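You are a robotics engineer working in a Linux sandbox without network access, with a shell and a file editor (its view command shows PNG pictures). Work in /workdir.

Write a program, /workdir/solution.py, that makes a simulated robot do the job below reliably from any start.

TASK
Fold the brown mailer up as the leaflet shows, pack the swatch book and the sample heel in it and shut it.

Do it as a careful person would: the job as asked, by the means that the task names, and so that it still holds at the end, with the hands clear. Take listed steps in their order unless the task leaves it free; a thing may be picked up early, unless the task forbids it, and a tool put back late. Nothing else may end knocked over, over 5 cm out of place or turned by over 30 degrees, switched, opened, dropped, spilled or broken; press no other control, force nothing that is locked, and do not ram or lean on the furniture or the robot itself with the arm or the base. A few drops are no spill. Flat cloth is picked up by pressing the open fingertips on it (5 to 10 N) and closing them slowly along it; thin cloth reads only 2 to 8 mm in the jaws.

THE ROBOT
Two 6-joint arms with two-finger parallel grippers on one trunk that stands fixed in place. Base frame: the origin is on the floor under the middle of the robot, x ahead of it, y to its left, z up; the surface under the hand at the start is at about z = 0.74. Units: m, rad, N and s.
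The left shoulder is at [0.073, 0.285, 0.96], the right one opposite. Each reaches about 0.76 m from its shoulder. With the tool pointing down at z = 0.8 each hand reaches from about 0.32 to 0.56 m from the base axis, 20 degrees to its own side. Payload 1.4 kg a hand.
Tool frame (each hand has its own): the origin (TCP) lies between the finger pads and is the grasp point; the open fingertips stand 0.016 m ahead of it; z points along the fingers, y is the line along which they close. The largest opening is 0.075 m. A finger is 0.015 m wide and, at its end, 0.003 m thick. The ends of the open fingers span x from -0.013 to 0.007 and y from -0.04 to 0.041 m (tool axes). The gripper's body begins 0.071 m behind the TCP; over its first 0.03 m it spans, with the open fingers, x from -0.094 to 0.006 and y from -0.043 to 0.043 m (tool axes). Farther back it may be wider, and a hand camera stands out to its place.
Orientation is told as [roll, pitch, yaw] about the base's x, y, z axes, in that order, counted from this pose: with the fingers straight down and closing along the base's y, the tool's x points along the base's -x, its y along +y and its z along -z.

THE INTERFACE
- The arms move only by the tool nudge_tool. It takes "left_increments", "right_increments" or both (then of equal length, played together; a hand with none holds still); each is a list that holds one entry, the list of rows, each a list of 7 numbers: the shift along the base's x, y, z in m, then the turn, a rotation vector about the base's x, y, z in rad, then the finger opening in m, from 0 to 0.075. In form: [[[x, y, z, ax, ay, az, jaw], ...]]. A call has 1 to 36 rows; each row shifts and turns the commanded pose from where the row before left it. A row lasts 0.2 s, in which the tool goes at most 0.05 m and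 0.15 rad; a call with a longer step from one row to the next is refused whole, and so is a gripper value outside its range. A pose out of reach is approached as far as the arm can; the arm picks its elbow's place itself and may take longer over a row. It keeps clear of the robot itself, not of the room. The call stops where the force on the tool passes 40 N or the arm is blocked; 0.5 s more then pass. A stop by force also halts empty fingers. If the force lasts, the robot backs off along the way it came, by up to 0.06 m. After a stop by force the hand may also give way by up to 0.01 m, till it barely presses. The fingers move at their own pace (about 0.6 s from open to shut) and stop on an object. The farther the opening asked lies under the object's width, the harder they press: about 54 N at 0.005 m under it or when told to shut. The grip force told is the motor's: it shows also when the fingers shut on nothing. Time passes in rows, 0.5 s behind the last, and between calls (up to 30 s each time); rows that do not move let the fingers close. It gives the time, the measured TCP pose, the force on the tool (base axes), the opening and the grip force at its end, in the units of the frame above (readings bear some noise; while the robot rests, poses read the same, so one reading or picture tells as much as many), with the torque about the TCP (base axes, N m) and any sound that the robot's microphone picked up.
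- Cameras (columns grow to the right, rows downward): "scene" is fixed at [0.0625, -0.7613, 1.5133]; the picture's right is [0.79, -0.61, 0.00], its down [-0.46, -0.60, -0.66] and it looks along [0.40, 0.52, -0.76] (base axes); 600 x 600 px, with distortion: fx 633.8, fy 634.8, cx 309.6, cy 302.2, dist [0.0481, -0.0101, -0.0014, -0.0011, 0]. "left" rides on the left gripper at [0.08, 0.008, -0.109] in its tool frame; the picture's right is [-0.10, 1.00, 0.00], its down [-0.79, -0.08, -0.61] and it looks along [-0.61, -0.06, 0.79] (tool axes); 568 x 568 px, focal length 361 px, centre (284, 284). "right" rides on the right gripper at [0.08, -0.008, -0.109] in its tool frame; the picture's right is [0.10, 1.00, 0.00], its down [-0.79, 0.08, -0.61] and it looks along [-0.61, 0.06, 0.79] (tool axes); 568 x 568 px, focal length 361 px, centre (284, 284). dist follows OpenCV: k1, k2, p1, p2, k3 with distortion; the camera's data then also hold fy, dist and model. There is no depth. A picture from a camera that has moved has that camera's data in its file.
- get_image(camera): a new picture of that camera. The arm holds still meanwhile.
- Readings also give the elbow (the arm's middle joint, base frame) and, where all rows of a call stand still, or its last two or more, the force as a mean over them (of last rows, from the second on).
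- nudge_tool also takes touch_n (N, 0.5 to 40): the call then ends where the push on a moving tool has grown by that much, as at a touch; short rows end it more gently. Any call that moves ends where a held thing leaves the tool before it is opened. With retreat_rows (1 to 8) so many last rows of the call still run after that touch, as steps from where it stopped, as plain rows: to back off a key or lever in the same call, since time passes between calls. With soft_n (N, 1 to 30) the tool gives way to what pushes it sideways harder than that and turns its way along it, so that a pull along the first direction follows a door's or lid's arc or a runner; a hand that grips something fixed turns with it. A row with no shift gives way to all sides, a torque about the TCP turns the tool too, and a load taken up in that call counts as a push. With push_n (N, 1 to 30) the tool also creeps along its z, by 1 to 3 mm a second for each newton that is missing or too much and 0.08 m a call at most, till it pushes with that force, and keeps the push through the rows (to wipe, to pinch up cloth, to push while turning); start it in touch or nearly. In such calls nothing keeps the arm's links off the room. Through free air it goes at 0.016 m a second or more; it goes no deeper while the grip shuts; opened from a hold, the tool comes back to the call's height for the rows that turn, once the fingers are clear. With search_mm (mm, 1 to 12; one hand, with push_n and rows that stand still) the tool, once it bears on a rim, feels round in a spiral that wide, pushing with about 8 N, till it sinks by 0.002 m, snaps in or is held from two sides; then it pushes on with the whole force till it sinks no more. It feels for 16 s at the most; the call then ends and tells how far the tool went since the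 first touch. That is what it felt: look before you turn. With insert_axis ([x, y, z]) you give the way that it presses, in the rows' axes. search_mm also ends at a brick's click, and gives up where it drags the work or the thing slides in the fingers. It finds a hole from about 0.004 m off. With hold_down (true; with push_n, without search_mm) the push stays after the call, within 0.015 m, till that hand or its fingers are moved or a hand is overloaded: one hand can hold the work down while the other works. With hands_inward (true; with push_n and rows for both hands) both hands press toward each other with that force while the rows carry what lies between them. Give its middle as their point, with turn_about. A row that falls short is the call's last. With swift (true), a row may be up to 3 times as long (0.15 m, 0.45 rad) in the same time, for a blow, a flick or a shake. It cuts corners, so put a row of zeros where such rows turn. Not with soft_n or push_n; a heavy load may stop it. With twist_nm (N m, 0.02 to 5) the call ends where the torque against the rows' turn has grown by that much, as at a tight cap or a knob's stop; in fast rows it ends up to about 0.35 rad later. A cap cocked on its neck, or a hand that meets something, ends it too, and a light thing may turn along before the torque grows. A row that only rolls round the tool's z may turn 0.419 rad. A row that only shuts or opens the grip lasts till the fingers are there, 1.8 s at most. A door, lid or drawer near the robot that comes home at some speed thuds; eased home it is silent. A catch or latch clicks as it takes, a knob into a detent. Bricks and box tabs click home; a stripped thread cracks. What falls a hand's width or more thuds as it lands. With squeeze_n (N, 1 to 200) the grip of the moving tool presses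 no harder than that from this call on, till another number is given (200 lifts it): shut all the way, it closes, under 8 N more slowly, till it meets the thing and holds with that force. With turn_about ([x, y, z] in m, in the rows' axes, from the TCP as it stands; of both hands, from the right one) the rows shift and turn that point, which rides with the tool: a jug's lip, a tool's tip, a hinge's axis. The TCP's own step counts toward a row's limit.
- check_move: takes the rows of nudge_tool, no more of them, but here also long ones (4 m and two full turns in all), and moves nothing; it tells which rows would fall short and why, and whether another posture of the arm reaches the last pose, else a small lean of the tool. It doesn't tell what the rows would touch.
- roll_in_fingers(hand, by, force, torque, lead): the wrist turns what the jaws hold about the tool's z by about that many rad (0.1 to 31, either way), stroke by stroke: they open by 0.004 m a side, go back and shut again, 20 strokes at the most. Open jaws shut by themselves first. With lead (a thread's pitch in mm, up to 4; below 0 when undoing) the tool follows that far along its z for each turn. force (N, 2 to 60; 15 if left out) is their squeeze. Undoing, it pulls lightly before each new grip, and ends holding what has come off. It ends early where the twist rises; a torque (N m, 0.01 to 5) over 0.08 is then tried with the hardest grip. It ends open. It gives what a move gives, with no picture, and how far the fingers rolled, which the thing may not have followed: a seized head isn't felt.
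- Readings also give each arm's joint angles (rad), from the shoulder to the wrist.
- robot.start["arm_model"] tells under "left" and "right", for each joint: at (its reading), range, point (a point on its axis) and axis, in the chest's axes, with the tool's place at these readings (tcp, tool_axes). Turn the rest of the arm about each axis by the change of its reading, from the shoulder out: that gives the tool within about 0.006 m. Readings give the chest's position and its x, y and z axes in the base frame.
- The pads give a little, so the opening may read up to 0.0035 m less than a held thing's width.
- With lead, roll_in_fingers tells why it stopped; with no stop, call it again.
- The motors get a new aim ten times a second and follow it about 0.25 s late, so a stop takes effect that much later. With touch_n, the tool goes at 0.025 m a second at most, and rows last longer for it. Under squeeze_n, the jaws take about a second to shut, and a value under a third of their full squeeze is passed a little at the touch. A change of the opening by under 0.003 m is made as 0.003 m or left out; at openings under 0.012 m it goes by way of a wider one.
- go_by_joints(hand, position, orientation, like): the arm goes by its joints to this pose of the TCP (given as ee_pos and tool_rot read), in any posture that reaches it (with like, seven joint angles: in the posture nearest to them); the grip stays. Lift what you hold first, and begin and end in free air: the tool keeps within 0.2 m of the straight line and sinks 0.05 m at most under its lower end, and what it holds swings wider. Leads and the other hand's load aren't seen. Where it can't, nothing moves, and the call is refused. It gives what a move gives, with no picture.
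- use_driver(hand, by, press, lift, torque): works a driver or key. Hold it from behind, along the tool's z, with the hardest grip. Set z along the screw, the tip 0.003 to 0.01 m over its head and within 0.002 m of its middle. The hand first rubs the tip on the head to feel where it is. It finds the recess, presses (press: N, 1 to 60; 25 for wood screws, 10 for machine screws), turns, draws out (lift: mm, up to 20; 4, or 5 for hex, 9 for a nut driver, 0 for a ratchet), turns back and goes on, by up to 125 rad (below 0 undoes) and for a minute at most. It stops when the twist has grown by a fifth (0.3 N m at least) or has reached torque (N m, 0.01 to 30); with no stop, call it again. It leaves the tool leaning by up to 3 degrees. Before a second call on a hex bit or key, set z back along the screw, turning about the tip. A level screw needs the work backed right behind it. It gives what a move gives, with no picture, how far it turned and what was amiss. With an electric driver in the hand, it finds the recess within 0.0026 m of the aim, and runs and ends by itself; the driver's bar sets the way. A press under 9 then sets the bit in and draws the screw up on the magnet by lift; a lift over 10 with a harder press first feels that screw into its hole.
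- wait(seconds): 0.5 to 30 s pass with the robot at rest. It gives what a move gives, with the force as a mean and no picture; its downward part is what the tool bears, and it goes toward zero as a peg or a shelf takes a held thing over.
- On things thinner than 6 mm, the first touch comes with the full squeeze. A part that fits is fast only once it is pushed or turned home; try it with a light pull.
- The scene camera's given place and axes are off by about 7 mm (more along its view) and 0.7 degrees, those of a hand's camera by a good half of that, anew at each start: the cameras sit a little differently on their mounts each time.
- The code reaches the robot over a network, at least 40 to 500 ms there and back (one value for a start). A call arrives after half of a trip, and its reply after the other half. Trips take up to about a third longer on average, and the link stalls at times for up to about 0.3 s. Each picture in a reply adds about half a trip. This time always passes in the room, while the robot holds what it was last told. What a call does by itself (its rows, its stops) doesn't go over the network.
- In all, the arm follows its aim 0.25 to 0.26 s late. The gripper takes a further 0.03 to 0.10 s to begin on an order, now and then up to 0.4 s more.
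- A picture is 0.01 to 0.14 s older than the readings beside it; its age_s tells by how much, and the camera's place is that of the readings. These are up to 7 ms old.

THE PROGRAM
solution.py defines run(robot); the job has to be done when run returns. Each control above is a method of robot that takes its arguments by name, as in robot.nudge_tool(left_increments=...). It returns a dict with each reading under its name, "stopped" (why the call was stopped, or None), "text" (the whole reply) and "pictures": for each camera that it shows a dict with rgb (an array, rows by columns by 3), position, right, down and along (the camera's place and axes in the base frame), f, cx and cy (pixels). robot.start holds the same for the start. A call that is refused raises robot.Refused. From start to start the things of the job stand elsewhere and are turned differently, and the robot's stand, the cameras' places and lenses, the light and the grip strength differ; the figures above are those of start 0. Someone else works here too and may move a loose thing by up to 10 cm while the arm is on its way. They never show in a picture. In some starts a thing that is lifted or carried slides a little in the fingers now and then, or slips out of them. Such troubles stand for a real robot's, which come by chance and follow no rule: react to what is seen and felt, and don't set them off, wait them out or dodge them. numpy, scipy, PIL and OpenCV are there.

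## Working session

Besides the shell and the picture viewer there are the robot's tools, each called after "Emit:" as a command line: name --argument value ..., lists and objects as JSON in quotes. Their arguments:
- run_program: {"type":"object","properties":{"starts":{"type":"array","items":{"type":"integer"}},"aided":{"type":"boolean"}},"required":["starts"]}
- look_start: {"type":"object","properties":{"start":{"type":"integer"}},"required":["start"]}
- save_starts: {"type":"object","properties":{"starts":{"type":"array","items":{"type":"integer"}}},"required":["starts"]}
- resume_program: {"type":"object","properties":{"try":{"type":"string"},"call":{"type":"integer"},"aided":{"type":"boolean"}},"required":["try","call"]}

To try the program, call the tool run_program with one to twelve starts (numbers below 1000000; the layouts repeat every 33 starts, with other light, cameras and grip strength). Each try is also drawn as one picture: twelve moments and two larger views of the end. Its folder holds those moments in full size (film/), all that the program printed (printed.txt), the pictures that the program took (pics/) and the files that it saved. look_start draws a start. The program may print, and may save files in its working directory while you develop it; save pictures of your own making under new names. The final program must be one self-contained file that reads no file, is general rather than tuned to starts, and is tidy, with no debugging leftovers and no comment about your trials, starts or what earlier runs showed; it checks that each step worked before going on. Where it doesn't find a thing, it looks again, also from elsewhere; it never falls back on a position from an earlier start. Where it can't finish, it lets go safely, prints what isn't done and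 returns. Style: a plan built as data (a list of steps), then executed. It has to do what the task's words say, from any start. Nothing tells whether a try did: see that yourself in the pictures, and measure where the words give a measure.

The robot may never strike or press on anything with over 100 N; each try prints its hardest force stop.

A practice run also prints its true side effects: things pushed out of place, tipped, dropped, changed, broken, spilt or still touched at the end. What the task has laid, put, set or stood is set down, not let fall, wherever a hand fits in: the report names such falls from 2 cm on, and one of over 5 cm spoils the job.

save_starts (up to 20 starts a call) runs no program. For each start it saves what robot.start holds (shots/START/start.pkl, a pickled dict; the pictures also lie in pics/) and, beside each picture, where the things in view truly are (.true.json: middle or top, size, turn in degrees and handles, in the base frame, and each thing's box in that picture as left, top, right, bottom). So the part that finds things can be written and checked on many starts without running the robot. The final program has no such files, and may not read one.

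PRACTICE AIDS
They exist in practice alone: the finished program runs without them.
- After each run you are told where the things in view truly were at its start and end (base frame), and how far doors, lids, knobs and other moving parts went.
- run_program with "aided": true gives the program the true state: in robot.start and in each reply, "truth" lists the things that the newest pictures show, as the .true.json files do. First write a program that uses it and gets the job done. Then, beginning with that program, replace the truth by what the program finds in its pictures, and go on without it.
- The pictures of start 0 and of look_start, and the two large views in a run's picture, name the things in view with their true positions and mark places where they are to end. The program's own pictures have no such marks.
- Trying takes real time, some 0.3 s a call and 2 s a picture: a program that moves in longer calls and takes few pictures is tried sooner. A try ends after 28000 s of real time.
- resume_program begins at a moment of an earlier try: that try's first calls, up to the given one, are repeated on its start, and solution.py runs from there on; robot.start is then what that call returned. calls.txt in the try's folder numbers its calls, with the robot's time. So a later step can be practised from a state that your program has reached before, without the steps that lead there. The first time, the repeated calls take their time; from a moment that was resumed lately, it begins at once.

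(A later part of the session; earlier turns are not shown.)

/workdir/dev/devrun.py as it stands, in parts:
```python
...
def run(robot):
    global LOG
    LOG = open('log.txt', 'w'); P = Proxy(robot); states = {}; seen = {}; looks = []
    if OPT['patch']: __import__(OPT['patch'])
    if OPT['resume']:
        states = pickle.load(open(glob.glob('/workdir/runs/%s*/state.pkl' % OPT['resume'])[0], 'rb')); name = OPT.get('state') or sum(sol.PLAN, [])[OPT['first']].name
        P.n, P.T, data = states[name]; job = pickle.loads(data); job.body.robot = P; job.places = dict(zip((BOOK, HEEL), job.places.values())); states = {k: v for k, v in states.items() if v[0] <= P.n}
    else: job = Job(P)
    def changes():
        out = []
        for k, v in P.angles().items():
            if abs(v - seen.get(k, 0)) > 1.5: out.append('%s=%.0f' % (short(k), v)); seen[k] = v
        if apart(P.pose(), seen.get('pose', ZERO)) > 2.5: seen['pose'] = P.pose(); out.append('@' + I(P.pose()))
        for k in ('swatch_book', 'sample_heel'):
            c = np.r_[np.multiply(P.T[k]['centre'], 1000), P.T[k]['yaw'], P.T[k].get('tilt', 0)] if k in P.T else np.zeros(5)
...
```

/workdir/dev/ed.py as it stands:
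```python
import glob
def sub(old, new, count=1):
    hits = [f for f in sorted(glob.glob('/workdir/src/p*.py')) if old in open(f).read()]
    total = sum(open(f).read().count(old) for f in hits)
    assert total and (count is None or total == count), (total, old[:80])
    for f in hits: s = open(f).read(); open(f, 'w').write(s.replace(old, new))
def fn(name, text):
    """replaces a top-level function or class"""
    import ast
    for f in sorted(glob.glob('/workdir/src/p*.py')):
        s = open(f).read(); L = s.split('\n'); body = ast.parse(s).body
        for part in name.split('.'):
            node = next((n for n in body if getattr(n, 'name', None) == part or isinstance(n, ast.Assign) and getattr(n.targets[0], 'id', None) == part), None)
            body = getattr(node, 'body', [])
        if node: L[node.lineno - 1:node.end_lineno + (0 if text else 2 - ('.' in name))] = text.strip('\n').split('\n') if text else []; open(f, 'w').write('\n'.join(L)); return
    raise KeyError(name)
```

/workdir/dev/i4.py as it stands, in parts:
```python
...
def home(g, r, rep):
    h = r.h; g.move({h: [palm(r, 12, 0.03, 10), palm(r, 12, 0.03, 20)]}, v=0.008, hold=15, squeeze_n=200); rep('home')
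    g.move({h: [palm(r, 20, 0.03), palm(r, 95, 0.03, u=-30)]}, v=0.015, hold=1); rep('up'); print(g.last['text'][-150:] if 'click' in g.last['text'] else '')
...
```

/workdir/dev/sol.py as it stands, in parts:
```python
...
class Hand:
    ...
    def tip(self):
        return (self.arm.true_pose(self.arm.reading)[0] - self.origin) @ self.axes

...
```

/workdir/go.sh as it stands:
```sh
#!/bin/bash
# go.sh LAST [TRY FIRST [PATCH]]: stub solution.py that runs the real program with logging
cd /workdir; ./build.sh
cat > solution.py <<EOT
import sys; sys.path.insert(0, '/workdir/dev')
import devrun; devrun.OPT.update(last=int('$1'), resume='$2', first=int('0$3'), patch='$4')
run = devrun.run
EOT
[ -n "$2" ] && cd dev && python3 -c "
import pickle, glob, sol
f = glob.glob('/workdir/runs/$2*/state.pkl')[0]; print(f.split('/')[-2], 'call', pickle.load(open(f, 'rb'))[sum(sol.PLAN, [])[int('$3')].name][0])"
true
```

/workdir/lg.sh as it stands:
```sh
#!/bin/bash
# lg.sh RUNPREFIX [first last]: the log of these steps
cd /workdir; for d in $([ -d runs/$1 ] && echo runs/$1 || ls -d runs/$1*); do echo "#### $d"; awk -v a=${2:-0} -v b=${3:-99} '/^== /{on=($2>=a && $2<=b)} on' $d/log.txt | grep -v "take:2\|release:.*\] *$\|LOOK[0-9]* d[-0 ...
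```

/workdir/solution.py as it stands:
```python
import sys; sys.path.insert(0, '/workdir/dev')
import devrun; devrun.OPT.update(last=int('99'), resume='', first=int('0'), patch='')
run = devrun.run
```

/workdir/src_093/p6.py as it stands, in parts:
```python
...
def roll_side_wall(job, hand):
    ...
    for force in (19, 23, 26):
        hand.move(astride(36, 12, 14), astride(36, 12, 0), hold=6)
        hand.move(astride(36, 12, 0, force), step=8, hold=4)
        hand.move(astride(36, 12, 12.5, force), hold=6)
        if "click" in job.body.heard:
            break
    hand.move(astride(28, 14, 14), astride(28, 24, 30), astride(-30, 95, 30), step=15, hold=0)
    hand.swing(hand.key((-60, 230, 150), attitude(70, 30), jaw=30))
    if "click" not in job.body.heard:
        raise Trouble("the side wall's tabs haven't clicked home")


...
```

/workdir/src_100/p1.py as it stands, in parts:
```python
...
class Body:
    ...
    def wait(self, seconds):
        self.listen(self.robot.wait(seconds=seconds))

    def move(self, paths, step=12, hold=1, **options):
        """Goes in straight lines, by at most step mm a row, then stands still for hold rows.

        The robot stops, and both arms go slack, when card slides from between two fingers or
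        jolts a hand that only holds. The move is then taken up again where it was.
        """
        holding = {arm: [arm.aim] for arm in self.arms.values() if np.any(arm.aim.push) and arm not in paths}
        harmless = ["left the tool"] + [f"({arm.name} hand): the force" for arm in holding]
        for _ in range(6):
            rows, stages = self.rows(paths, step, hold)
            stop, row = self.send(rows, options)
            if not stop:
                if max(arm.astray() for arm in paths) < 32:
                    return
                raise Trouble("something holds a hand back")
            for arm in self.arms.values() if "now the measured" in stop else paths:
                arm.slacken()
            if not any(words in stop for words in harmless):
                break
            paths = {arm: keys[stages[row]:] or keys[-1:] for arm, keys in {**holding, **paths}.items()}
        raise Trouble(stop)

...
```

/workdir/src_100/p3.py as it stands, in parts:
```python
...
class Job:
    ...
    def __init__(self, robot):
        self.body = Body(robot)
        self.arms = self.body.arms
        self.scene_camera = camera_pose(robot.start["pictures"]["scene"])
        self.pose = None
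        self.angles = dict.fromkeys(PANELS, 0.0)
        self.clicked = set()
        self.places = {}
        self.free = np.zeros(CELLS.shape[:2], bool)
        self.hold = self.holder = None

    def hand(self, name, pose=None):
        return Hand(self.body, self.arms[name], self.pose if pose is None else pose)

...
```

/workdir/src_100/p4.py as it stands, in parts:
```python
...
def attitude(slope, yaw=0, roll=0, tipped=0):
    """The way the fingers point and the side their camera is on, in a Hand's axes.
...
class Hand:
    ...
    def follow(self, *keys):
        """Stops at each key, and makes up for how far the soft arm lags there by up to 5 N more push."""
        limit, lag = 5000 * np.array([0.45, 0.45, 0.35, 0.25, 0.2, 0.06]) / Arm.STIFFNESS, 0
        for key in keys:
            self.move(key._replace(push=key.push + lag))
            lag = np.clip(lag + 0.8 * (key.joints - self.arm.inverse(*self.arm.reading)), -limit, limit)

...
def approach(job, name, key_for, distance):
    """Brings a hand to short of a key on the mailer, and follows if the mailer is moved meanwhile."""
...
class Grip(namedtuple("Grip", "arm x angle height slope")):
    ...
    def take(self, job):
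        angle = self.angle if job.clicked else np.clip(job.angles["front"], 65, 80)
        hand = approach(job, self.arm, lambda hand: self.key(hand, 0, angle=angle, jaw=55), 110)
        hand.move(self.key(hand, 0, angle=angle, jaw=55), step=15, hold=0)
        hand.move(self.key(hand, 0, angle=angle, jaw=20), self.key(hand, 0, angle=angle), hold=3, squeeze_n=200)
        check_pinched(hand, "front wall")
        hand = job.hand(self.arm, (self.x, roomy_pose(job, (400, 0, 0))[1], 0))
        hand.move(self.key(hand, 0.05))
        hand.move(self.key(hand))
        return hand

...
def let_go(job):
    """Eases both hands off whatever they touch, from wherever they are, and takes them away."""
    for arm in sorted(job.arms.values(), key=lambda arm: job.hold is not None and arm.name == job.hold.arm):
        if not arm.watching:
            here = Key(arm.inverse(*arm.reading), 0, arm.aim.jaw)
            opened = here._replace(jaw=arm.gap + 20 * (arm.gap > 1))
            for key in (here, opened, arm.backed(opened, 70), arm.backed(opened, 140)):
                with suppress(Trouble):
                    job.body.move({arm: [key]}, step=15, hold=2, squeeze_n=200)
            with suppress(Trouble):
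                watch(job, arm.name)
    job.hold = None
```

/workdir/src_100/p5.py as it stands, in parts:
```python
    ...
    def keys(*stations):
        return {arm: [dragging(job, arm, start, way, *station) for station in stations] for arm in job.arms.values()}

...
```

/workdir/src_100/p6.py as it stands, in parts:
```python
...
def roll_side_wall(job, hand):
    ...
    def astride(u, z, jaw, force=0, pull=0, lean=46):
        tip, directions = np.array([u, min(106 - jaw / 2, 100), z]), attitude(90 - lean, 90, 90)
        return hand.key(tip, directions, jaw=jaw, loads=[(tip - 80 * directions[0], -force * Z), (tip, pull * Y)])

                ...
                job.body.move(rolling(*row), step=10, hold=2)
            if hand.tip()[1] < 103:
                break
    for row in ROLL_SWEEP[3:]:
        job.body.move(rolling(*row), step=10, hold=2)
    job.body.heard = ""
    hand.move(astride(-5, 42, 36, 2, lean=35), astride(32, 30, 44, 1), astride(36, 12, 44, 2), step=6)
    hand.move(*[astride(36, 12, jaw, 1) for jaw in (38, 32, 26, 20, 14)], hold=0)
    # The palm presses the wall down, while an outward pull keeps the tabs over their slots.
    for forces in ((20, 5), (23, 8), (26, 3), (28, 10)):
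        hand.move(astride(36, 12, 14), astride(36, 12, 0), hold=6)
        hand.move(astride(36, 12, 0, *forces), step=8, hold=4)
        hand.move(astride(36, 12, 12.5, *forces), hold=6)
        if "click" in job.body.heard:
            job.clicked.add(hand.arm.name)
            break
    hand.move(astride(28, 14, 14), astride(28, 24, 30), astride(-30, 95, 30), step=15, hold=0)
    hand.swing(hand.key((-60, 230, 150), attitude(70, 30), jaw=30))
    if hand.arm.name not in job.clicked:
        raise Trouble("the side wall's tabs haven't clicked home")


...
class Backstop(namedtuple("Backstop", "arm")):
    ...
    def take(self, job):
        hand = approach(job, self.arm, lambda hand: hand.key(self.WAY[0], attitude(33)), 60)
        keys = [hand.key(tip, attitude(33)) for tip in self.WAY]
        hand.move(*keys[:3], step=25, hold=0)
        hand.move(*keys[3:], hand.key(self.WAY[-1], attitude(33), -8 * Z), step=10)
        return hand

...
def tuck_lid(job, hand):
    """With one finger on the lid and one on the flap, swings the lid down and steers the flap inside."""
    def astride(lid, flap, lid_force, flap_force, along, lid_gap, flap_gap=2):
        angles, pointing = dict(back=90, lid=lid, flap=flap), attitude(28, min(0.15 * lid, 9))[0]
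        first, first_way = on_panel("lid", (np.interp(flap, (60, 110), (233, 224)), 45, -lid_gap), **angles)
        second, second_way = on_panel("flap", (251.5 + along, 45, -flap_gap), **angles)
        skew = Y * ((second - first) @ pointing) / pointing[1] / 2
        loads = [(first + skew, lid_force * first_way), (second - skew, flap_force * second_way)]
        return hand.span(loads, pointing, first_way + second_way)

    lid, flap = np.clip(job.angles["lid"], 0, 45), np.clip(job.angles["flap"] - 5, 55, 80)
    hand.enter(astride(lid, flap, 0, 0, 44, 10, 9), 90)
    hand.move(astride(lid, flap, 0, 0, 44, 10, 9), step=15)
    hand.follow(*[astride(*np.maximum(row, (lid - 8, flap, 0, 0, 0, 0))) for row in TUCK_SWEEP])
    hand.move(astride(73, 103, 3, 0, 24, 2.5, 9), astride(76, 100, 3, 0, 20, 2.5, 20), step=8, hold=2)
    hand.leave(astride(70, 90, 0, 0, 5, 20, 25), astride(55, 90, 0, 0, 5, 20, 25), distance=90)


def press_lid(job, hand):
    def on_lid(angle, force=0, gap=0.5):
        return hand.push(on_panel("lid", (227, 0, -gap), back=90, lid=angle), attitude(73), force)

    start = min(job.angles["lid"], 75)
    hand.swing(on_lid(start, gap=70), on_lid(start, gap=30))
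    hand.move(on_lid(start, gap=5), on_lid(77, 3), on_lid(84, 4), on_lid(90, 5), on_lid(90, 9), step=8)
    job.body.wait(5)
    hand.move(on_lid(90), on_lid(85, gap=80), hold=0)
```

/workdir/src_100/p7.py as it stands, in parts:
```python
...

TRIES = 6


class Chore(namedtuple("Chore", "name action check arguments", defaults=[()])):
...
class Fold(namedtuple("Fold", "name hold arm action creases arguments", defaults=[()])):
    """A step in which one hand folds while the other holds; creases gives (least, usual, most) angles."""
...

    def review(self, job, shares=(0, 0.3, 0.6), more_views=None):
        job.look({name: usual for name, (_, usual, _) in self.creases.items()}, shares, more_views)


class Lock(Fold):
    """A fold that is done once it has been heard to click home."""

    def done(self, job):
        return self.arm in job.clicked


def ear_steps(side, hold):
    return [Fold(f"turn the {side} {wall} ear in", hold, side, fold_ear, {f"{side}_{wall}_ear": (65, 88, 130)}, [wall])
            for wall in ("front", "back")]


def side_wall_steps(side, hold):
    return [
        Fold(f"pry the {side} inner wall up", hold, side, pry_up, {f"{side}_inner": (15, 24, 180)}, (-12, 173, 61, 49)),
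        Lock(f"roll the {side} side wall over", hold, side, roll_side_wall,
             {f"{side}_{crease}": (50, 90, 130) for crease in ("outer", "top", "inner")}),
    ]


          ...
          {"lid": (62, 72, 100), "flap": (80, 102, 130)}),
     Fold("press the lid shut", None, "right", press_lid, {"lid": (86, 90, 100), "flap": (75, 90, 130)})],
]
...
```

```bash
cd /workdir/dev; cat > e1.py <<'E'
from ed import *
sub('''        for _ in range(6):
            rows, stages = self.rows(paths, step, hold)
''', '''        for count in range(6):
            rows, stages = self.rows(paths, step, hold)
''')
sub('''            paths = {arm: keys[stages[row]:] or keys[-1:] for arm, keys in {**holding, **paths}.items()}
''', '''            if count > 1 and stages[row] == stages[-1] and not holding:
                return
            paths = {arm: keys[stages[row]:] or keys[-1:] for arm, keys in {**holding, **paths}.items()}
''')
sub("self.clicked = set()", "self.home = set()")
sub("self.angle if job.clicked else", "self.angle if job.home else")
sub('''        hand.move(astride(36, 12, 14), astride(36, 12, 0), hold=6)
        hand.move(astride(36, 12, 0, *forces), step=8, hold=4)
        hand.move(astride(36, 12, 12.5, *forces), hold=6)
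        if "click" in job.body.heard:
            job.clicked.add(hand.arm.name)
            break
''', '''        with suppress(Trouble):
            hand.move(astride(36, 12, 14), astride(36, 12, 0), hold=6)
            hand.move(astride(36, 12, 0, *forces), step=8, hold=4)
            hand.move(astride(36, 12, 12.5, *forces), hold=6)
        if "click" in job.body.heard:
            job.home.add(hand.arm.name + "_inner")
            break
''')
sub('''    # The palm presses the wall down, while an outward pull keeps the tabs over their slots.
''', '''    # The palm presses the wall down, while an outward pull keeps the tabs over their slots.
    # The jolt of their going home can stop the arm.
''')
sub('''    if hand.arm.name not in job.clicked:
''', '''    if "click" not in job.body.heard:
''')
fn('Lock', '''
class Lock(Fold):
    """A fold that also has to be heard or felt to go home."""

    def is_home(self, job):
        return not job.home.isdisjoint(self.creases)

    def done(self, job):
        return self.is_home(job) and super().done(job)

    def do(self, job):
        job.home -= self.creases.keys()
        super().do(job)

    def review(self, job, shares=PARTLY, more_views=None):
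        super().review(job, [1] if self.is_home(job) else shares, more_views)
''')
sub('''    def review(self, job, shares=(0, 0.3, 0.6), more_views=None):''', '''    def review(self, job, shares=PARTLY, more_views=None):''')
sub("TRIES = 6\n", "TRIES = 6\nPARTLY = (0, 0.3, 0.6)\n")
sub('''             {f"{side}_{crease}": (50, 90, 130) for crease in ("outer", "top", "inner")}),''',
    '''             {f"{side}_outer": (70, 90, 130), f"{side}_top": (0, 90, 180), f"{side}_inner": (0, 90, 180)}),''')
sub('''        hand = approach(job, self.arm, lambda hand: hand.key(self.WAY[0], attitude(33)), 60)''',
    '''        hand = approach(job, self.arm, lambda hand: hand.key(self.WAY[0], attitude(33, 20)), 60)''')
sub('''    hand.move(astride(73, 103, 3, 0, 24, 2.5, 9), astride(76, 100, 3, 0, 20, 2.5, 20), step=8, hold=2)
''', '''    hand.move(astride(73, 103, 3, 0, 24, 2.5, 9), astride(76, 100, 3, 0, 20, 2.5, 20), step=8, hold=0)
    hand.follow(*[astride(lid, 176 - lid, 3, 0, 96 - lid, 2.5, 20) for lid in (77, 79, 81)])
    job.body.wait(2)
''')
sub('''    job.body.wait(5)
    hand.move(on_lid(90), on_lid(85, gap=80), hold=0)''', '''    job.body.wait(5)
    if hand.tip()[2] < 68:
        job.home.add("lid")
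    hand.move(on_lid(90), on_lid(85, gap=80), hold=0)''')
sub('''     Fold("press the lid shut", None''', '''     Lock("press the lid shut", None''')
E
python3 e1.py; cd ..; for s in 7 30 10 11; do ./lg.sh 100_start$s 27 27 | grep "press_lid\|LOOK" | cut -c1-100; done; sed -n 1,45p src/p2.py
```

```text
 #552 press_lid:6 r[-38,6,61 e-2,6,-6] lid=91 flap=89
 #554 press_lid:8 r[-31,3,145 e-3,3,-10] 
 #558 LOOK62 d6,-5,-1 lid=90(91) flap=90(89) 
 #562 press_lid:6 r[-41,4,64 e-6,4,-3] lid=91 flap=89
 #564 press_lid:8 r[-32,1,149 e-4,1,-6] 
 #568 LOOK61 d-8,3,1 lid=90(91) flap=90(89) 
 #552 LOOK61 d-2,2,0 lid=75(82) flap=102(96) 
 #554 press_lid:6 r[-39,8,61 e-4,8,-6] lid=91 flap=89
 #556 press_lid:8 r[-31,2,145 e-3,2,-9] 
 #560 LOOK62 d-2,1,0 lid=90(91) flap=90(89) 
 #565 press_lid:6 r[-37,3,64 e-1,3,-3] rw=89 lid=91 flap=89
 #567 press_lid:8 r[-31,0,148 e-3,0,-6] 
 #571 LOOK62 d10,-2,0 lid=90(91) flap=90(89) 
# -------------------------------------------------------------------------------------- mailer

# The flat blank, seen from the middle of its base: u runs toward the lid, v to the left.
Panel = namedtuple("Panel", "parent hinge axis corners")
CARD = 3.0


def both_sides(half):
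    return half + [(u, -v) for u, v in reversed(half)]


def blank_panels():
    def panel(parent, hinge, axis, outline):
        corners = np.array([[(u, v, z) for u, v in outline] for z in (0, CARD)], float)
        return Panel(parent, np.array([*hinge, CARD / 2]), axis, corners)

    def both_ends(half):
        return half + [(-u, v) for u, v in reversed(half)]

    panels = {
        "base": panel(None, (0, 0), ZERO, both_sides([(-64, 103.5), (64, 103.5)])),
        "front": panel("base", (-64, 0), Y, both_sides([(-127, 99.4), (-64, 99.4)])),
        "back": panel("base", (64, 0), -Y, both_sides([(64, 99.4), (127.4, 99.4)])),
        "lid": panel("back", (127.4, 0), -Y, both_sides([(127.4, 92.6), (251.5, 92.6)])),
        "flap": panel("lid", (251.5, 0), -Y, both_sides([(251.5, 87.5), (290.2, 87.5), (301.4, 81.2), (307.6, 70)])),
    }
    ear = [(67.5, 99.4), (125, 99.4), (122.6, 134.4), (108.9, 159.7), (71, 159.7), (67.5, 156.5)]
    wing = [(127.5, 92.6), (244.4, 92.6), (225.5, 145.9), (181.7, 145.9), (161.6, 134.4), (144.7, 121.5), (135.1, 110)]
    inner = [(61.3, 173.1), (58.5, 233.7), (46.9, 233.7), (43.8, 236.5), (23.4, 236.5), (20.3, 233.7)]
    for side, sign in (("left_", 1), ("right_", -1)):
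        for name, parent, outline in (
                ("front_ear", "front", [(-u, v) for u, v in ear]),
                ("back_ear", "back", ear),
                ("outer", "base", both_ends([(65.5, 103.5), (65.5, 166.6)])),
                ("top", side + "outer", both_ends([(61.5, 166.6), (61.3, 173.1)])),
                ("inner", side + "top", both_ends(inner)),
                ("wing", "lid", wing)):
            outline = [(u, sign * v) for u, v in outline]
            panels[side + name] = panel(parent, outline[0], sign * X, outline)
    return panels


def outline_samples(corners):
    """Points along the edges of both faces of a panel, each with a close neighbour."""
    pairs = []
```

```bash
cd /workdir/dev; python3 -c "
from ed import *
sub('hand.tip()[2] < 68', 'hand.tip()[2] < 72')"; sed -i "s/states = {k: v for k, v in states.items() if v\[0\] <= P.n}/&; job.home = getattr(job, 'home', None) or {n + '_inner' for n in getattr(job, 'clicked', ())}/" devrun.py; grep -n "clicked" *.py | grep -v "^sol.py\|^e[0-9]" | cut -c1-160 | head; cd ..; ./go.sh 99; cd dev; timeout 500 python3 dry.py 4 25 27 2>&1 | tail -20
```

```text
devrun.py:38:        P.n, P.T, data = states[name]; job = pickle.loads(data); job.body.robot = P; job.places = dict(zip((BOOK, HEEL), job.places.values())); sta
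25 draw the mailer nearer
26 tuck the wings and the flap in
    take 1383  l body:back=3 l body:lid=3 l body:bearL=4 l body:wingL=3 l body:outerL=5 l body:topL=8 l body:innerL=9
27 press the lid shut
    release 1387  l body:back=3 l body:lid=3 l body:bearL=4 l body:outerL=5 l body:topL=8 l body:innerL=9 l body:wingL=3
```

Emit:
run_program --starts '[0,1,3,5,13,15,16,17,6]' --aided true

```text
start 0: the program ran to its end; ended at 1249 s after 548 calls; force stops 0; side effects: none; picture: runs/101_start0/film.png
truly, at the start (base frame, m): brown mailer middle [0.33, -0.109, 0.741], turned -84.0 degrees; swatch book middle [0.415, 0.182, 0.748], turned -70.0 degrees; brown mailer inside top [0.334, -0.109, 0.743], turned -84.0 degrees; sample heel middle [0.379, -0.516, 0.748], turned 25.0 degrees; brown mailer left outer wall middle [0.315, 0.025, 0.741], turned to 0.0 degrees (shut 90.0, open 0.0); brown mailer left wall top middle [0.311, 0.059, 0.741], turned to 0.0 degrees (shut 90.0, open 0.0); brown mailer left front ear middle [0.222, 0.008, 0.741], turned to -0.0 degrees (shut 90.0, open 0.0); brown mailer left inner wall middle [0.307, 0.094, 0.741], turned to 0.0 degrees (shut 90.0, open 0.0); brown mailer left back ear middle [0.409, 0.029, 0.741], turned to 0.0 degrees (shut 90.0, open 0.0); brown mailer front wall middle [0.235, -0.12, 0.741], turned to 0.0 degrees (shut 90.0, open 0.0); brown mailer right wall top middle [0.349, -0.278, 0.741], turned to 0.0 degrees (shut 90.0, open 0.0); brown mailer right inner wall middle [0.353, -0.312, 0.741], turned to 0.0 degrees (shut 90.0, open 0.0); brown mailer back wall middle [0.425, -0.099, 0.741], turned to -0.0 degrees (shut 90.0, open 0.0); brown mailer right outer wall middle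 [0.345, -0.243, 0.741], turned to 0.0 degrees (shut 90.0, open 0.0); brown mailer right front ear middle [0.251, -0.248, 0.741], turned to -0.0 degrees (shut 90.0, open 0.0); brown mailer right back ear middle [0.438, -0.227, 0.741], turned to 0.0 degrees (shut 90.0, open 0.0)
truly, at the end (base frame, m): brown mailer right wall top middle [0.439, -0.104, 0.804], turned to 90.9 degrees (shut 90.0, open 0.0); brown mailer left wall top middle [0.434, 0.097, 0.804], turned to 90.9 degrees (shut 90.0, open 0.0); brown mailer right outer wall middle [0.439, -0.107, 0.773], turned to 89.6 degrees (shut 90.0, open 0.0); brown mailer right lid wing middle [0.439, -0.096, 0.779], turned to 89.1 degrees (shut 90.0, open 0.0); brown mailer left outer wall middle [0.434, 0.1, 0.773], turned to 89.6 degrees (shut 90.0, open 0.0); brown mailer left lid wing middle [0.434, 0.089, 0.779], turned to 89.1 degrees (shut 90.0, open 0.0); brown mailer left inner wall middle [0.434, 0.093, 0.773], turned to 88.5 degrees (shut 90.0, open 0.0); brown mailer lid middle [0.437, -0.003, 0.802], turned to 90.9 degrees (shut 90.0, open 0.0); brown mailer front wall middle [0.372, -0.005, 0.773], turned to 89.2 degrees (shut 90.0, open 0.0); brown mailer back wall middle [0.5, -0.002, 0.773], turned to 91.2 degrees (shut 90.0, open 0.0); orange t-shirt middle [0.635, 0.332, 0.778], its own corners (two of the hem, then the upper outer ends) [[0.625, 0.437, 0.743], [0.652, 0.333, 0.742], [0.5, 0.401, 0.758], [0.693, 0.412, 0.741]], the middle of its top edge [0.602, 0.23, 0.744], 13% lying open; mailer leaflet middle [0.809, -0.273, 0.873], turned -85.0 degrees
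truly, parts that move: brown mailer left outer wall turns from 90 (shut) to 0 (open) degrees: 0 at the start, 0 to 90.5 on the way, 89.6 at the end; brown mailer left wall top turns from 90 (shut) to 0 (open) degrees: 0 at the start, 0 to 98.5 on the way, 90.9 at the end; brown mailer left front ear turns from 90 (shut) to 0 (open) degrees: -0 at the start, -2.7 to 156.5 on the way, 89.6 at the end; brown mailer left inner wall turns from 90 (shut) to 0 (open) degrees: 0 at the start, 0 to 106.4 on the way, 88.5 at the end; brown mailer left back ear turns from 90 (shut) to 0 (open) degrees: 0 at the start, -60.8 to 146.7 on the way, 89.6 at the end; brown mailer front wall turns from 90 (shut) to 0 (open) degrees: 0 at the start, 0 to 135.8 on the way, 89.2 at the end; brown mailer right wall top turns from 90 (shut) to 0 (open) degrees: 0 at the start, 0 to 99.3 on the way, 90.9 at the end; brown mailer right inner wall turns from 90 (shut) to 0 (open) degrees: 0 at the start, 0 to 108.3 on the way, 88.4 at the end
  STOP stopped in row 1 (left hand): the held thing left the tool; the commanded pose is now the measured one
  STOP stopped in row 3 (right hand): the held thing left the tool; the commanded pose is now the measured one
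DONE
END #548 back=91 flap=89 front=89 lbe=90 lfe=90 li=88 lo=90 lt=91 lw=89 lid=91 rbe=90 rfe=90 ri=88 ro=90 rt=91 rw=89

start 1: the program ran to its end; ended at 1041 s after 539 calls; force stops 0; side effects: none; picture: runs/101_start1/film.png
truly, at the start (base frame, m): brown mailer middle [0.374, -0.162, 0.741], turned -80.0 degrees; swatch book middle [0.37, 0.207, 0.748], turned 177.0 degrees; brown mailer inside top [0.378, -0.162, 0.743], turned -80.0 degrees; sample heel middle [0.433, -0.519, 0.748], turned -16.0 degrees; brown mailer right inner wall middle [0.409, -0.364, 0.741], turned to 0.0 degrees (shut 90.0, open 0.0); brown mailer right wall top middle [0.403, -0.33, 0.741], turned to 0.0 degrees (shut 90.0, open 0.0); brown mailer right front ear middle [0.303, -0.305, 0.741], turned to -0.0 degrees (shut 90.0, open 0.0); brown mailer right outer wall middle [0.397, -0.295, 0.741], turned to 0.0 degrees (shut 90.0, open 0.0); brown mailer right back ear middle [0.489, -0.273, 0.741], turned to 0.0 degrees (shut 90.0, open 0.0); brown mailer front wall middle [0.281, -0.178, 0.741], turned to 0.0 degrees (shut 90.0, open 0.0); brown mailer back wall middle [0.469, -0.146, 0.741], turned to -0.0 degrees (shut 90.0, open 0.0); brown mailer right lid wing middle [0.582, -0.244, 0.741], turned to 0.0 degrees (shut 90.0, open 0.0); brown mailer lid middle [0.561, -0.131, 0.741], turned to 0.0 degrees (shut 90.0, open 0.0); brown mailer left front ear middle [0.26, -0.051, 0.741], turned to -0.0 degrees (shut 90.0, open 0.0); brown mailer left outer wall middle [0.352, -0.029, 0.741], turned to 0.0 degrees (shut 90.0, open 0.0); brown mailer left inner wall middle [0.34, 0.039, 0.741], turned to 0.0 degrees (shut 90.0, open 0.0)
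truly, at the end (base frame, m): brown mailer right wall top middle [0.434, -0.108, 0.804], turned to 91.0 degrees (shut 90.0, open 0.0); brown mailer left wall top middle [0.437, 0.092, 0.804], turned to 90.6 degrees (shut 90.0, open 0.0); brown mailer right outer wall middle [0.434, -0.111, 0.773], turned to 89.6 degrees (shut 90.0, open 0.0); brown mailer right lid wing middle [0.434, -0.1, 0.779], turned to 89.1 degrees (shut 90.0, open 0.0); brown mailer left outer wall middle [0.437, 0.096, 0.773], turned to 89.6 degrees (shut 90.0, open 0.0); brown mailer left lid wing middle [0.437, 0.085, 0.779], turned to 89.1 degrees (shut 90.0, open 0.0); brown mailer right inner wall middle [0.434, -0.104, 0.773], turned to 88.4 degrees (shut 90.0, open 0.0); brown mailer left inner wall middle [0.437, 0.089, 0.773], turned to 88.8 degrees (shut 90.0, open 0.0); brown mailer lid middle [0.435, -0.008, 0.802], turned to 90.9 degrees (shut 90.0, open 0.0); brown mailer front wall middle [0.371, -0.007, 0.773], turned to 89.2 degrees (shut 90.0, open 0.0); brown mailer back wall middle [0.499, -0.009, 0.773], turned to 91.2 degrees (shut 90.0, open 0.0); orange t-shirt middle [0.682, 0.343, 0.783], its own corners (two of the hem, then the upper outer ends) [[0.675, 0.437, 0.744], [0.702, 0.333, 0.742], [0.553, 0.423, 0.752], [0.742, 0.412, 0.741]], the middle of its top edge [0.651, 0.233, 0.744], 12% lying open
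truly, parts that move: brown mailer right inner wall turns from 90 (shut) to 0 (open) degrees: 0 at the start, 0 to 108.7 on the way, 88.4 at the end; brown mailer right wall top turns from 90 (shut) to 0 (open) degrees: 0 at the start, 0 to 98.8 on the way, 91 at the end; brown mailer right front ear turns from 90 (shut) to 0 (open) degrees: -0 at the start, -4.5 to 159.1 on the way, 89.6 at the end; brown mailer right outer wall turns from 90 (shut) to 0 (open) degrees: 0 at the start, 0 to 90.5 on the way, 89.6 at the end; brown mailer right back ear turns from 90 (shut) to 0 (open) degrees: 0 at the start, -69 to 154.9 on the way, 89.6 at the end; brown mailer front wall turns from 90 (shut) to 0 (open) degrees: 0 at the start, 0 to 136.9 on the way, 89.2 at the end; brown mailer back wall turns from 90 (shut) to 0 (open) degrees: -0 at the start, -0.3 to 159.3 on the way, 91.2 at the end; brown mailer right lid wing turns from 90 (shut) to 0 (open) degrees: 0 at the start, -32.5 to 146.5 on the way, 89.1 at the end
DONE
END #539 back=91 flap=89 front=89 lbe=90 lfe=90 li=89 lo=90 lt=91 lw=89 lid=91 rbe=90 rfe=90 ri=88 ro=90 rt=91 rw=89

start 3: the program ran to its end; ended at 1088 s after 561 calls; force stops 0; side effects: none; picture: runs/101_start3/film.png
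truly, at the start (base frame, m): brown mailer middle [0.474, -0.089, 0.741], turned -140.0 degrees; swatch book middle [0.393, 0.251, 0.748], turned 42.0 degrees; brown mailer inside top [0.476, -0.092, 0.743], turned -140.0 degrees; sample heel middle [0.45, -0.433, 0.748], turned -14.0 degrees; brown mailer right wall top middle [0.343, -0.198, 0.741], turned to 0.0 degrees (shut 90.0, open 0.0); brown mailer right inner wall middle [0.317, -0.22, 0.741], turned to 0.0 degrees (shut 90.0, open 0.0); brown mailer right outer wall middle [0.37, -0.176, 0.741], turned to 0.0 degrees (shut 90.0, open 0.0); brown mailer right front ear middle [0.315, -0.1, 0.741], turned to -0.0 degrees (shut 90.0, open 0.0); brown mailer front wall middle [0.413, -0.016, 0.741], turned to 0.0 degrees (shut 90.0, open 0.0); brown mailer right back ear middle [0.436, -0.244, 0.741], turned to 0.0 degrees (shut 90.0, open 0.0); brown mailer right lid wing middle [0.507, -0.31, 0.741], turned to 0.0 degrees (shut 90.0, open 0.0); brown mailer back wall middle [0.535, -0.163, 0.741], turned to -0.0 degrees (shut 90.0, open 0.0); brown mailer left front ear middle [0.512, 0.065, 0.741], turned to -0.0 degrees (shut 90.0, open 0.0); brown mailer lid middle [0.595, -0.235, 0.741], turned to 0.0 degrees (shut 90.0, open 0.0); brown mailer left outer wall middle [0.577, -0.003, 0.741], turned to 0.0 degrees (shut 90.0, open 0.0); brown mailer left wall top middle [0.604, 0.02, 0.741], turned to 0.0 degrees (shut 90.0, open 0.0)
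truly, at the end (base frame, m): brown mailer right wall top middle [0.421, -0.104, 0.804], turned to 90.6 degrees (shut 90.0, open 0.0); brown mailer left wall top middle [0.42, 0.096, 0.804], turned to 92.2 degrees (shut 90.0, open 0.0); brown mailer right outer wall middle [0.421, -0.108, 0.773], turned to 89.6 degrees (shut 90.0, open 0.0); brown mailer right lid wing middle [0.421, -0.096, 0.779], turned to 89.1 degrees (shut 90.0, open 0.0); brown mailer right inner wall middle [0.421, -0.1, 0.773], turned to 88.8 degrees (shut 90.0, open 0.0); brown mailer left outer wall middle [0.42, 0.099, 0.773], turned to 89.6 degrees (shut 90.0, open 0.0); brown mailer left lid wing middle [0.42, 0.088, 0.779], turned to 89.0 degrees (shut 90.0, open 0.0); brown mailer left inner wall middle [0.42, 0.092, 0.773], turned to 87.1 degrees (shut 90.0, open 0.0); brown mailer lid middle [0.421, -0.004, 0.802], turned to 90.9 degrees (shut 90.0, open 0.0); brown mailer front wall middle [0.356, -0.005, 0.773], turned to 89.2 degrees (shut 90.0, open 0.0); brown mailer tuck flap middle [0.359, -0.005, 0.772], turned to 88.7 degrees (shut 90.0, open 0.0); brown mailer back wall middle [0.484, -0.004, 0.773], turned to 91.2 degrees (shut 90.0, open 0.0); orange t-shirt middle [0.683, 0.393, 0.784], its own corners (two of the hem, then the upper outer ends) [[0.675, 0.487, 0.744], [0.702, 0.383, 0.742], [0.554, 0.474, 0.752], [0.742, 0.462, 0.741]], the middle of its top edge [0.651, 0.283, 0.744], 12% lying open
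truly, parts that move: brown mailer right wall top turns from 90 (shut) to 0 (open) degrees: 0 at the start, 0 to 98.2 on the way, 90.6 at the end; brown mailer right inner wall turns from 90 (shut) to 0 (open) degrees: 0 at the start, 0 to 105.3 on the way, 88.8 at the end; brown mailer right outer wall turns from 90 (shut) to 0 (open) degrees: 0 at the start, 0 to 90.4 on the way, 89.6 at the end; brown mailer right front ear turns from 90 (shut) to 0 (open) degrees: -0 at the start, -2.9 to 163 on the way, 89.6 at the end; brown mailer front wall turns from 90 (shut) to 0 (open) degrees: 0 at the start, 0 to 135.9 on the way, 89.2 at the end; brown mailer right back ear turns from 90 (shut) to 0 (open) degrees: 0 at the start, -58.5 to 147.7 on the way, 89.6 at the end; brown mailer right lid wing turns from 90 (shut) to 0 (open) degrees: 0 at the start, -48.7 to 144.2 on the way, 89.1 at the end; brown mailer back wall turns from 90 (shut) to 0 (open) degrees: -0 at the start, -0.9 to 156.2 on the way, 91.2 at the end
  MISS 4 pry the right lid wing up
  STOP stopped in row 4 (left hand): the held thing left the tool; the commanded pose is now the measured one
  STOP stopped in row 2 (right hand): the held thing left the tool; the commanded pose is now the measured one
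DONE
END #561 back=91 flap=89 front=89 lbe=90 lfe=90 li=87 lo=90 lt=92 lw=89 lid=91 rbe=90 rfe=90 ri=89 ro=90 rt=91 rw=89

start 5: the program ran to its end; ended at 1113 s after 563 calls; force stops 0; side effects: none; picture: runs/101_start5/film.png
truly, at the start (base frame, m): brown mailer middle [0.395, -0.087, 0.741], turned -88.0 degrees; swatch book middle [0.324, 0.266, 0.748], turned 124.0 degrees; brown mailer inside top [0.399, -0.087, 0.743], turned -88.0 degrees; sample heel middle [0.369, -0.461, 0.748], turned 30.0 degrees; brown mailer left front ear middle [0.297, 0.039, 0.741], turned to -0.0 degrees (shut 90.0, open 0.0); brown mailer left wall top middle [0.39, 0.083, 0.741], turned to 0.0 degrees (shut 90.0, open 0.0); brown mailer left outer wall middle [0.391, 0.048, 0.741], turned to 0.0 degrees (shut 90.0, open 0.0); brown mailer left inner wall middle [0.389, 0.117, 0.741], turned to 0.0 degrees (shut 90.0, open 0.0); brown mailer right front ear middle [0.305, -0.218, 0.741], turned to -0.0 degrees (shut 90.0, open 0.0); brown mailer left back ear middle [0.485, 0.045, 0.741], turned to 0.0 degrees (shut 90.0, open 0.0); brown mailer right outer wall middle [0.4, -0.222, 0.741], turned to 0.0 degrees (shut 90.0, open 0.0); brown mailer right wall top middle [0.401, -0.257, 0.741], turned to 0.0 degrees (shut 90.0, open 0.0); brown mailer right inner wall middle [0.402, -0.291, 0.741], turned to 0.0 degrees (shut 90.0, open 0.0); brown mailer front wall middle [0.3, -0.09, 0.741], turned to 0.0 degrees (shut 90.0, open 0.0); brown mailer right back ear middle [0.494, -0.212, 0.741], turned to 0.0 degrees (shut 90.0, open 0.0); brown mailer back wall middle [0.491, -0.084, 0.741], turned to -0.0 degrees (shut 90.0, open 0.0)
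truly, at the end (base frame, m): brown mailer right wall top middle [0.427, -0.106, 0.804], turned to 91.0 degrees (shut 90.0, open 0.0); brown mailer left wall top middle [0.429, 0.095, 0.804], turned to 91.4 degrees (shut 90.0, open 0.0); brown mailer right outer wall middle [0.427, -0.109, 0.773], turned to 89.6 degrees (shut 90.0, open 0.0); brown mailer right lid wing middle [0.427, -0.098, 0.779], turned to 89.1 degrees (shut 90.0, open 0.0); brown mailer right inner wall middle [0.427, -0.102, 0.773], turned to 88.3 degrees (shut 90.0, open 0.0); brown mailer left outer wall middle [0.429, 0.098, 0.773], turned to 89.6 degrees (shut 90.0, open 0.0); brown mailer left lid wing middle [0.429, 0.087, 0.779], turned to 89.1 degrees (shut 90.0, open 0.0); brown mailer lid middle [0.428, -0.006, 0.802], turned to 90.9 degrees (shut 90.0, open 0.0); brown mailer front wall middle [0.364, -0.005, 0.773], turned to 89.2 degrees (shut 90.0, open 0.0); brown mailer tuck flap middle [0.367, -0.005, 0.772], turned to 88.7 degrees (shut 90.0, open 0.0); brown mailer back wall middle [0.491, -0.006, 0.773], turned to 91.2 degrees (shut 90.0, open 0.0); orange t-shirt middle [0.633, 0.389, 0.782], its own corners (two of the hem, then the upper outer ends) [[0.625, 0.487, 0.743], [0.652, 0.383, 0.742], [0.499, 0.463, 0.753], [0.692, 0.462, 0.741]], the middle of its top edge [0.602, 0.281, 0.744], 12% lying open; red cloth middle [0.582, -0.577, 0.762], its own corners [[0.57, -0.591, 0.741], [0.672, -0.568, 0.741], [0.484, -0.594, 0.759], [0.476, -0.596, 0.742]], 19% lying open
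truly, parts that move: brown mailer left front ear turns from 90 (shut) to 0 (open) degrees: -0 at the start, -3.7 to 153.5 on the way, 89.6 at the end; brown mailer left wall top turns from 90 (shut) to 0 (open) degrees: 0 at the start, 0 to 97.7 on the way, 91.4 at the end; brown mailer left outer wall turns from 90 (shut) to 0 (open) degrees: 0 at the start, -0.1 to 90.4 on the way, 89.6 at the end; brown mailer left inner wall turns from 90 (shut) to 0 (open) degrees: 0 at the start, 0 to 106.1 on the way, 88 at the end; brown mailer right front ear turns from 90 (shut) to 0 (open) degrees: -0 at the start, -3.7 to 162.3 on the way, 89.6 at the end; brown mailer left back ear turns from 90 (shut) to 0 (open) degrees: 0 at the start, -59.1 to 141.8 on the way, 89.6 at the end; brown mailer right outer wall turns from 90 (shut) to 0 (open) degrees: 0 at the start, 0 to 90.4 on the way, 89.6 at the end; brown mailer right wall top turns from 90 (shut) to 0 (open) degrees: 0 at the start, 0 to 98.1 on the way, 91 at the end
  MISS 4 pry the right lid wing up
  STOP stopped in row 1 (left hand): the held thing left the tool; the commanded pose is now the measured one
  STOP stopped in row 1 (right hand): the held thing left the tool; the commanded pose is now the measured one
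  STOP stopped in row 2 (right hand): the held thing left the tool; the commanded pose is now the measured one
DONE
END #563 back=91 flap=89 front=89 lbe=90 lfe=90 li=88 lo=90 lt=91 lw=89 lid=91 rbe=90 rfe=90 ri=88 ro=90 rt=91 rw=89

start 13: the program ran to its end; ended at 1273 s after 563 calls; force stops 0; side effects: none; picture: runs/101_start13/film.png
truly, at the start (base frame, m): brown mailer middle [0.369, -0.129, 0.741], turned -94.0 degrees; swatch book middle [0.388, 0.209, 0.748], turned -84.0 degrees; brown mailer inside top [0.373, -0.129, 0.743], turned -94.0 degrees; sample heel middle [0.416, -0.458, 0.748], turned -6.0 degrees; brown mailer left front ear middle [0.284, 0.006, 0.741], turned to -0.0 degrees (shut 90.0, open 0.0); brown mailer left outer wall middle [0.379, 0.006, 0.741], turned to 0.0 degrees (shut 90.0, open 0.0); brown mailer left wall top middle [0.381, 0.04, 0.741], turned to 0.0 degrees (shut 90.0, open 0.0); brown mailer left inner wall middle [0.384, 0.075, 0.741], turned to 0.0 degrees (shut 90.0, open 0.0); brown mailer front wall middle [0.274, -0.122, 0.741], turned to 0.0 degrees (shut 90.0, open 0.0); brown mailer left back ear middle [0.472, -0.008, 0.741], turned to 0.0 degrees (shut 90.0, open 0.0); brown mailer back wall middle [0.464, -0.136, 0.741], turned to -0.0 degrees (shut 90.0, open 0.0); brown mailer right front ear middle [0.265, -0.25, 0.741], turned to -0.0 degrees (shut 90.0, open 0.0); brown mailer right inner wall middle [0.353, -0.333, 0.741], turned to 0.0 degrees (shut 90.0, open 0.0); brown mailer right outer wall middle [0.359, -0.264, 0.741], turned to 0.0 degrees (shut 90.0, open 0.0); brown mailer left lid wing middle [0.568, -0.028, 0.741], turned to 0.0 degrees (shut 90.0,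 open 0.0); brown mailer right wall top middle [0.356, -0.298, 0.741], turned to 0.0 degrees (shut 90.0, open 0.0)
truly, at the end (base frame, m): brown mailer right wall top middle [0.422, -0.103, 0.804], turned to 90.9 degrees (shut 90.0, open 0.0); brown mailer left wall top middle [0.422, 0.098, 0.804], turned to 92.5 degrees (shut 90.0, open 0.0); brown mailer right outer wall middle [0.422, -0.106, 0.773], turned to 89.6 degrees (shut 90.0, open 0.0); brown mailer right lid wing middle [0.422, -0.095, 0.779], turned to 89.1 degrees (shut 90.0, open 0.0); brown mailer left outer wall middle [0.422, 0.101, 0.773], turned to 89.6 degrees (shut 90.0, open 0.0); brown mailer left lid wing middle [0.422, 0.09, 0.779], turned to 89.0 degrees (shut 90.0, open 0.0); brown mailer left inner wall middle [0.422, 0.094, 0.773], turned to 86.9 degrees (shut 90.0, open 0.0); brown mailer lid middle [0.423, -0.003, 0.802], turned to 90.9 degrees (shut 90.0, open 0.0); brown mailer front wall middle [0.358, -0.003, 0.773], turned to 89.2 degrees (shut 90.0, open 0.0); brown mailer tuck flap middle [0.361, -0.003, 0.772], turned to 88.7 degrees (shut 90.0, open 0.0); brown mailer back wall middle [0.486, -0.002, 0.773], turned to 91.2 degrees (shut 90.0, open 0.0); orange t-shirt middle [0.683, 0.393, 0.784], its own corners (two of the hem, then the upper outer ends) [[0.675, 0.487, 0.744], [0.702, 0.383, 0.742], [0.554, 0.474, 0.752], [0.742, 0.462, 0.741]], the middle of its top edge [0.651, 0.283, 0.744], 12% lying open
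truly, parts that move: brown mailer left front ear turns from 90 (shut) to 0 (open) degrees: -0 at the start, -4.2 to 157.2 on the way, 89.6 at the end; brown mailer left outer wall turns from 90 (shut) to 0 (open) degrees: 0 at the start, 0 to 90.5 on the way, 89.6 at the end; brown mailer left wall top turns from 90 (shut) to 0 (open) degrees: 0 at the start, 0 to 97.9 on the way, 92.5 at the end; brown mailer left inner wall turns from 90 (shut) to 0 (open) degrees: 0 at the start, 0 to 107.4 on the way, 86.9 at the end; brown mailer front wall turns from 90 (shut) to 0 (open) degrees: 0 at the start, 0 to 136.7 on the way, 89.2 at the end; brown mailer left back ear turns from 90 (shut) to 0 (open) degrees: 0 at the start, -66.3 to 152.9 on the way, 89.6 at the end; brown mailer back wall turns from 90 (shut) to 0 (open) degrees: -0 at the start, -0.3 to 158.5 on the way, 91.2 at the end; brown mailer right front ear turns from 90 (shut) to 0 (open) degrees: -0 at the start, -4.2 to 151.4 on the way, 89.6 at the end
  MISS 4 pry the right lid wing up
  STOP stopped in row 5 (left hand): the held thing left the tool; the commanded pose is now the measured one
  STOP stopped in row 5 (right hand): the held thing left the tool; the commanded pose is now the measured one
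  STOP stopped in row 3 (right hand): the held thing left the tool; the commanded pose is now the measured one
DONE
END #563 back=91 flap=89 front=89 lbe=90 lfe=90 li=87 lo=90 lt=92 lw=89 lid=91 rbe=90 rfe=90 ri=88 ro=90 rt=91 rw=89

start 15: the program ran to its end; ended at 1080 s after 540 calls; force stops 0; side effects: none; picture: runs/101_start15/film.png
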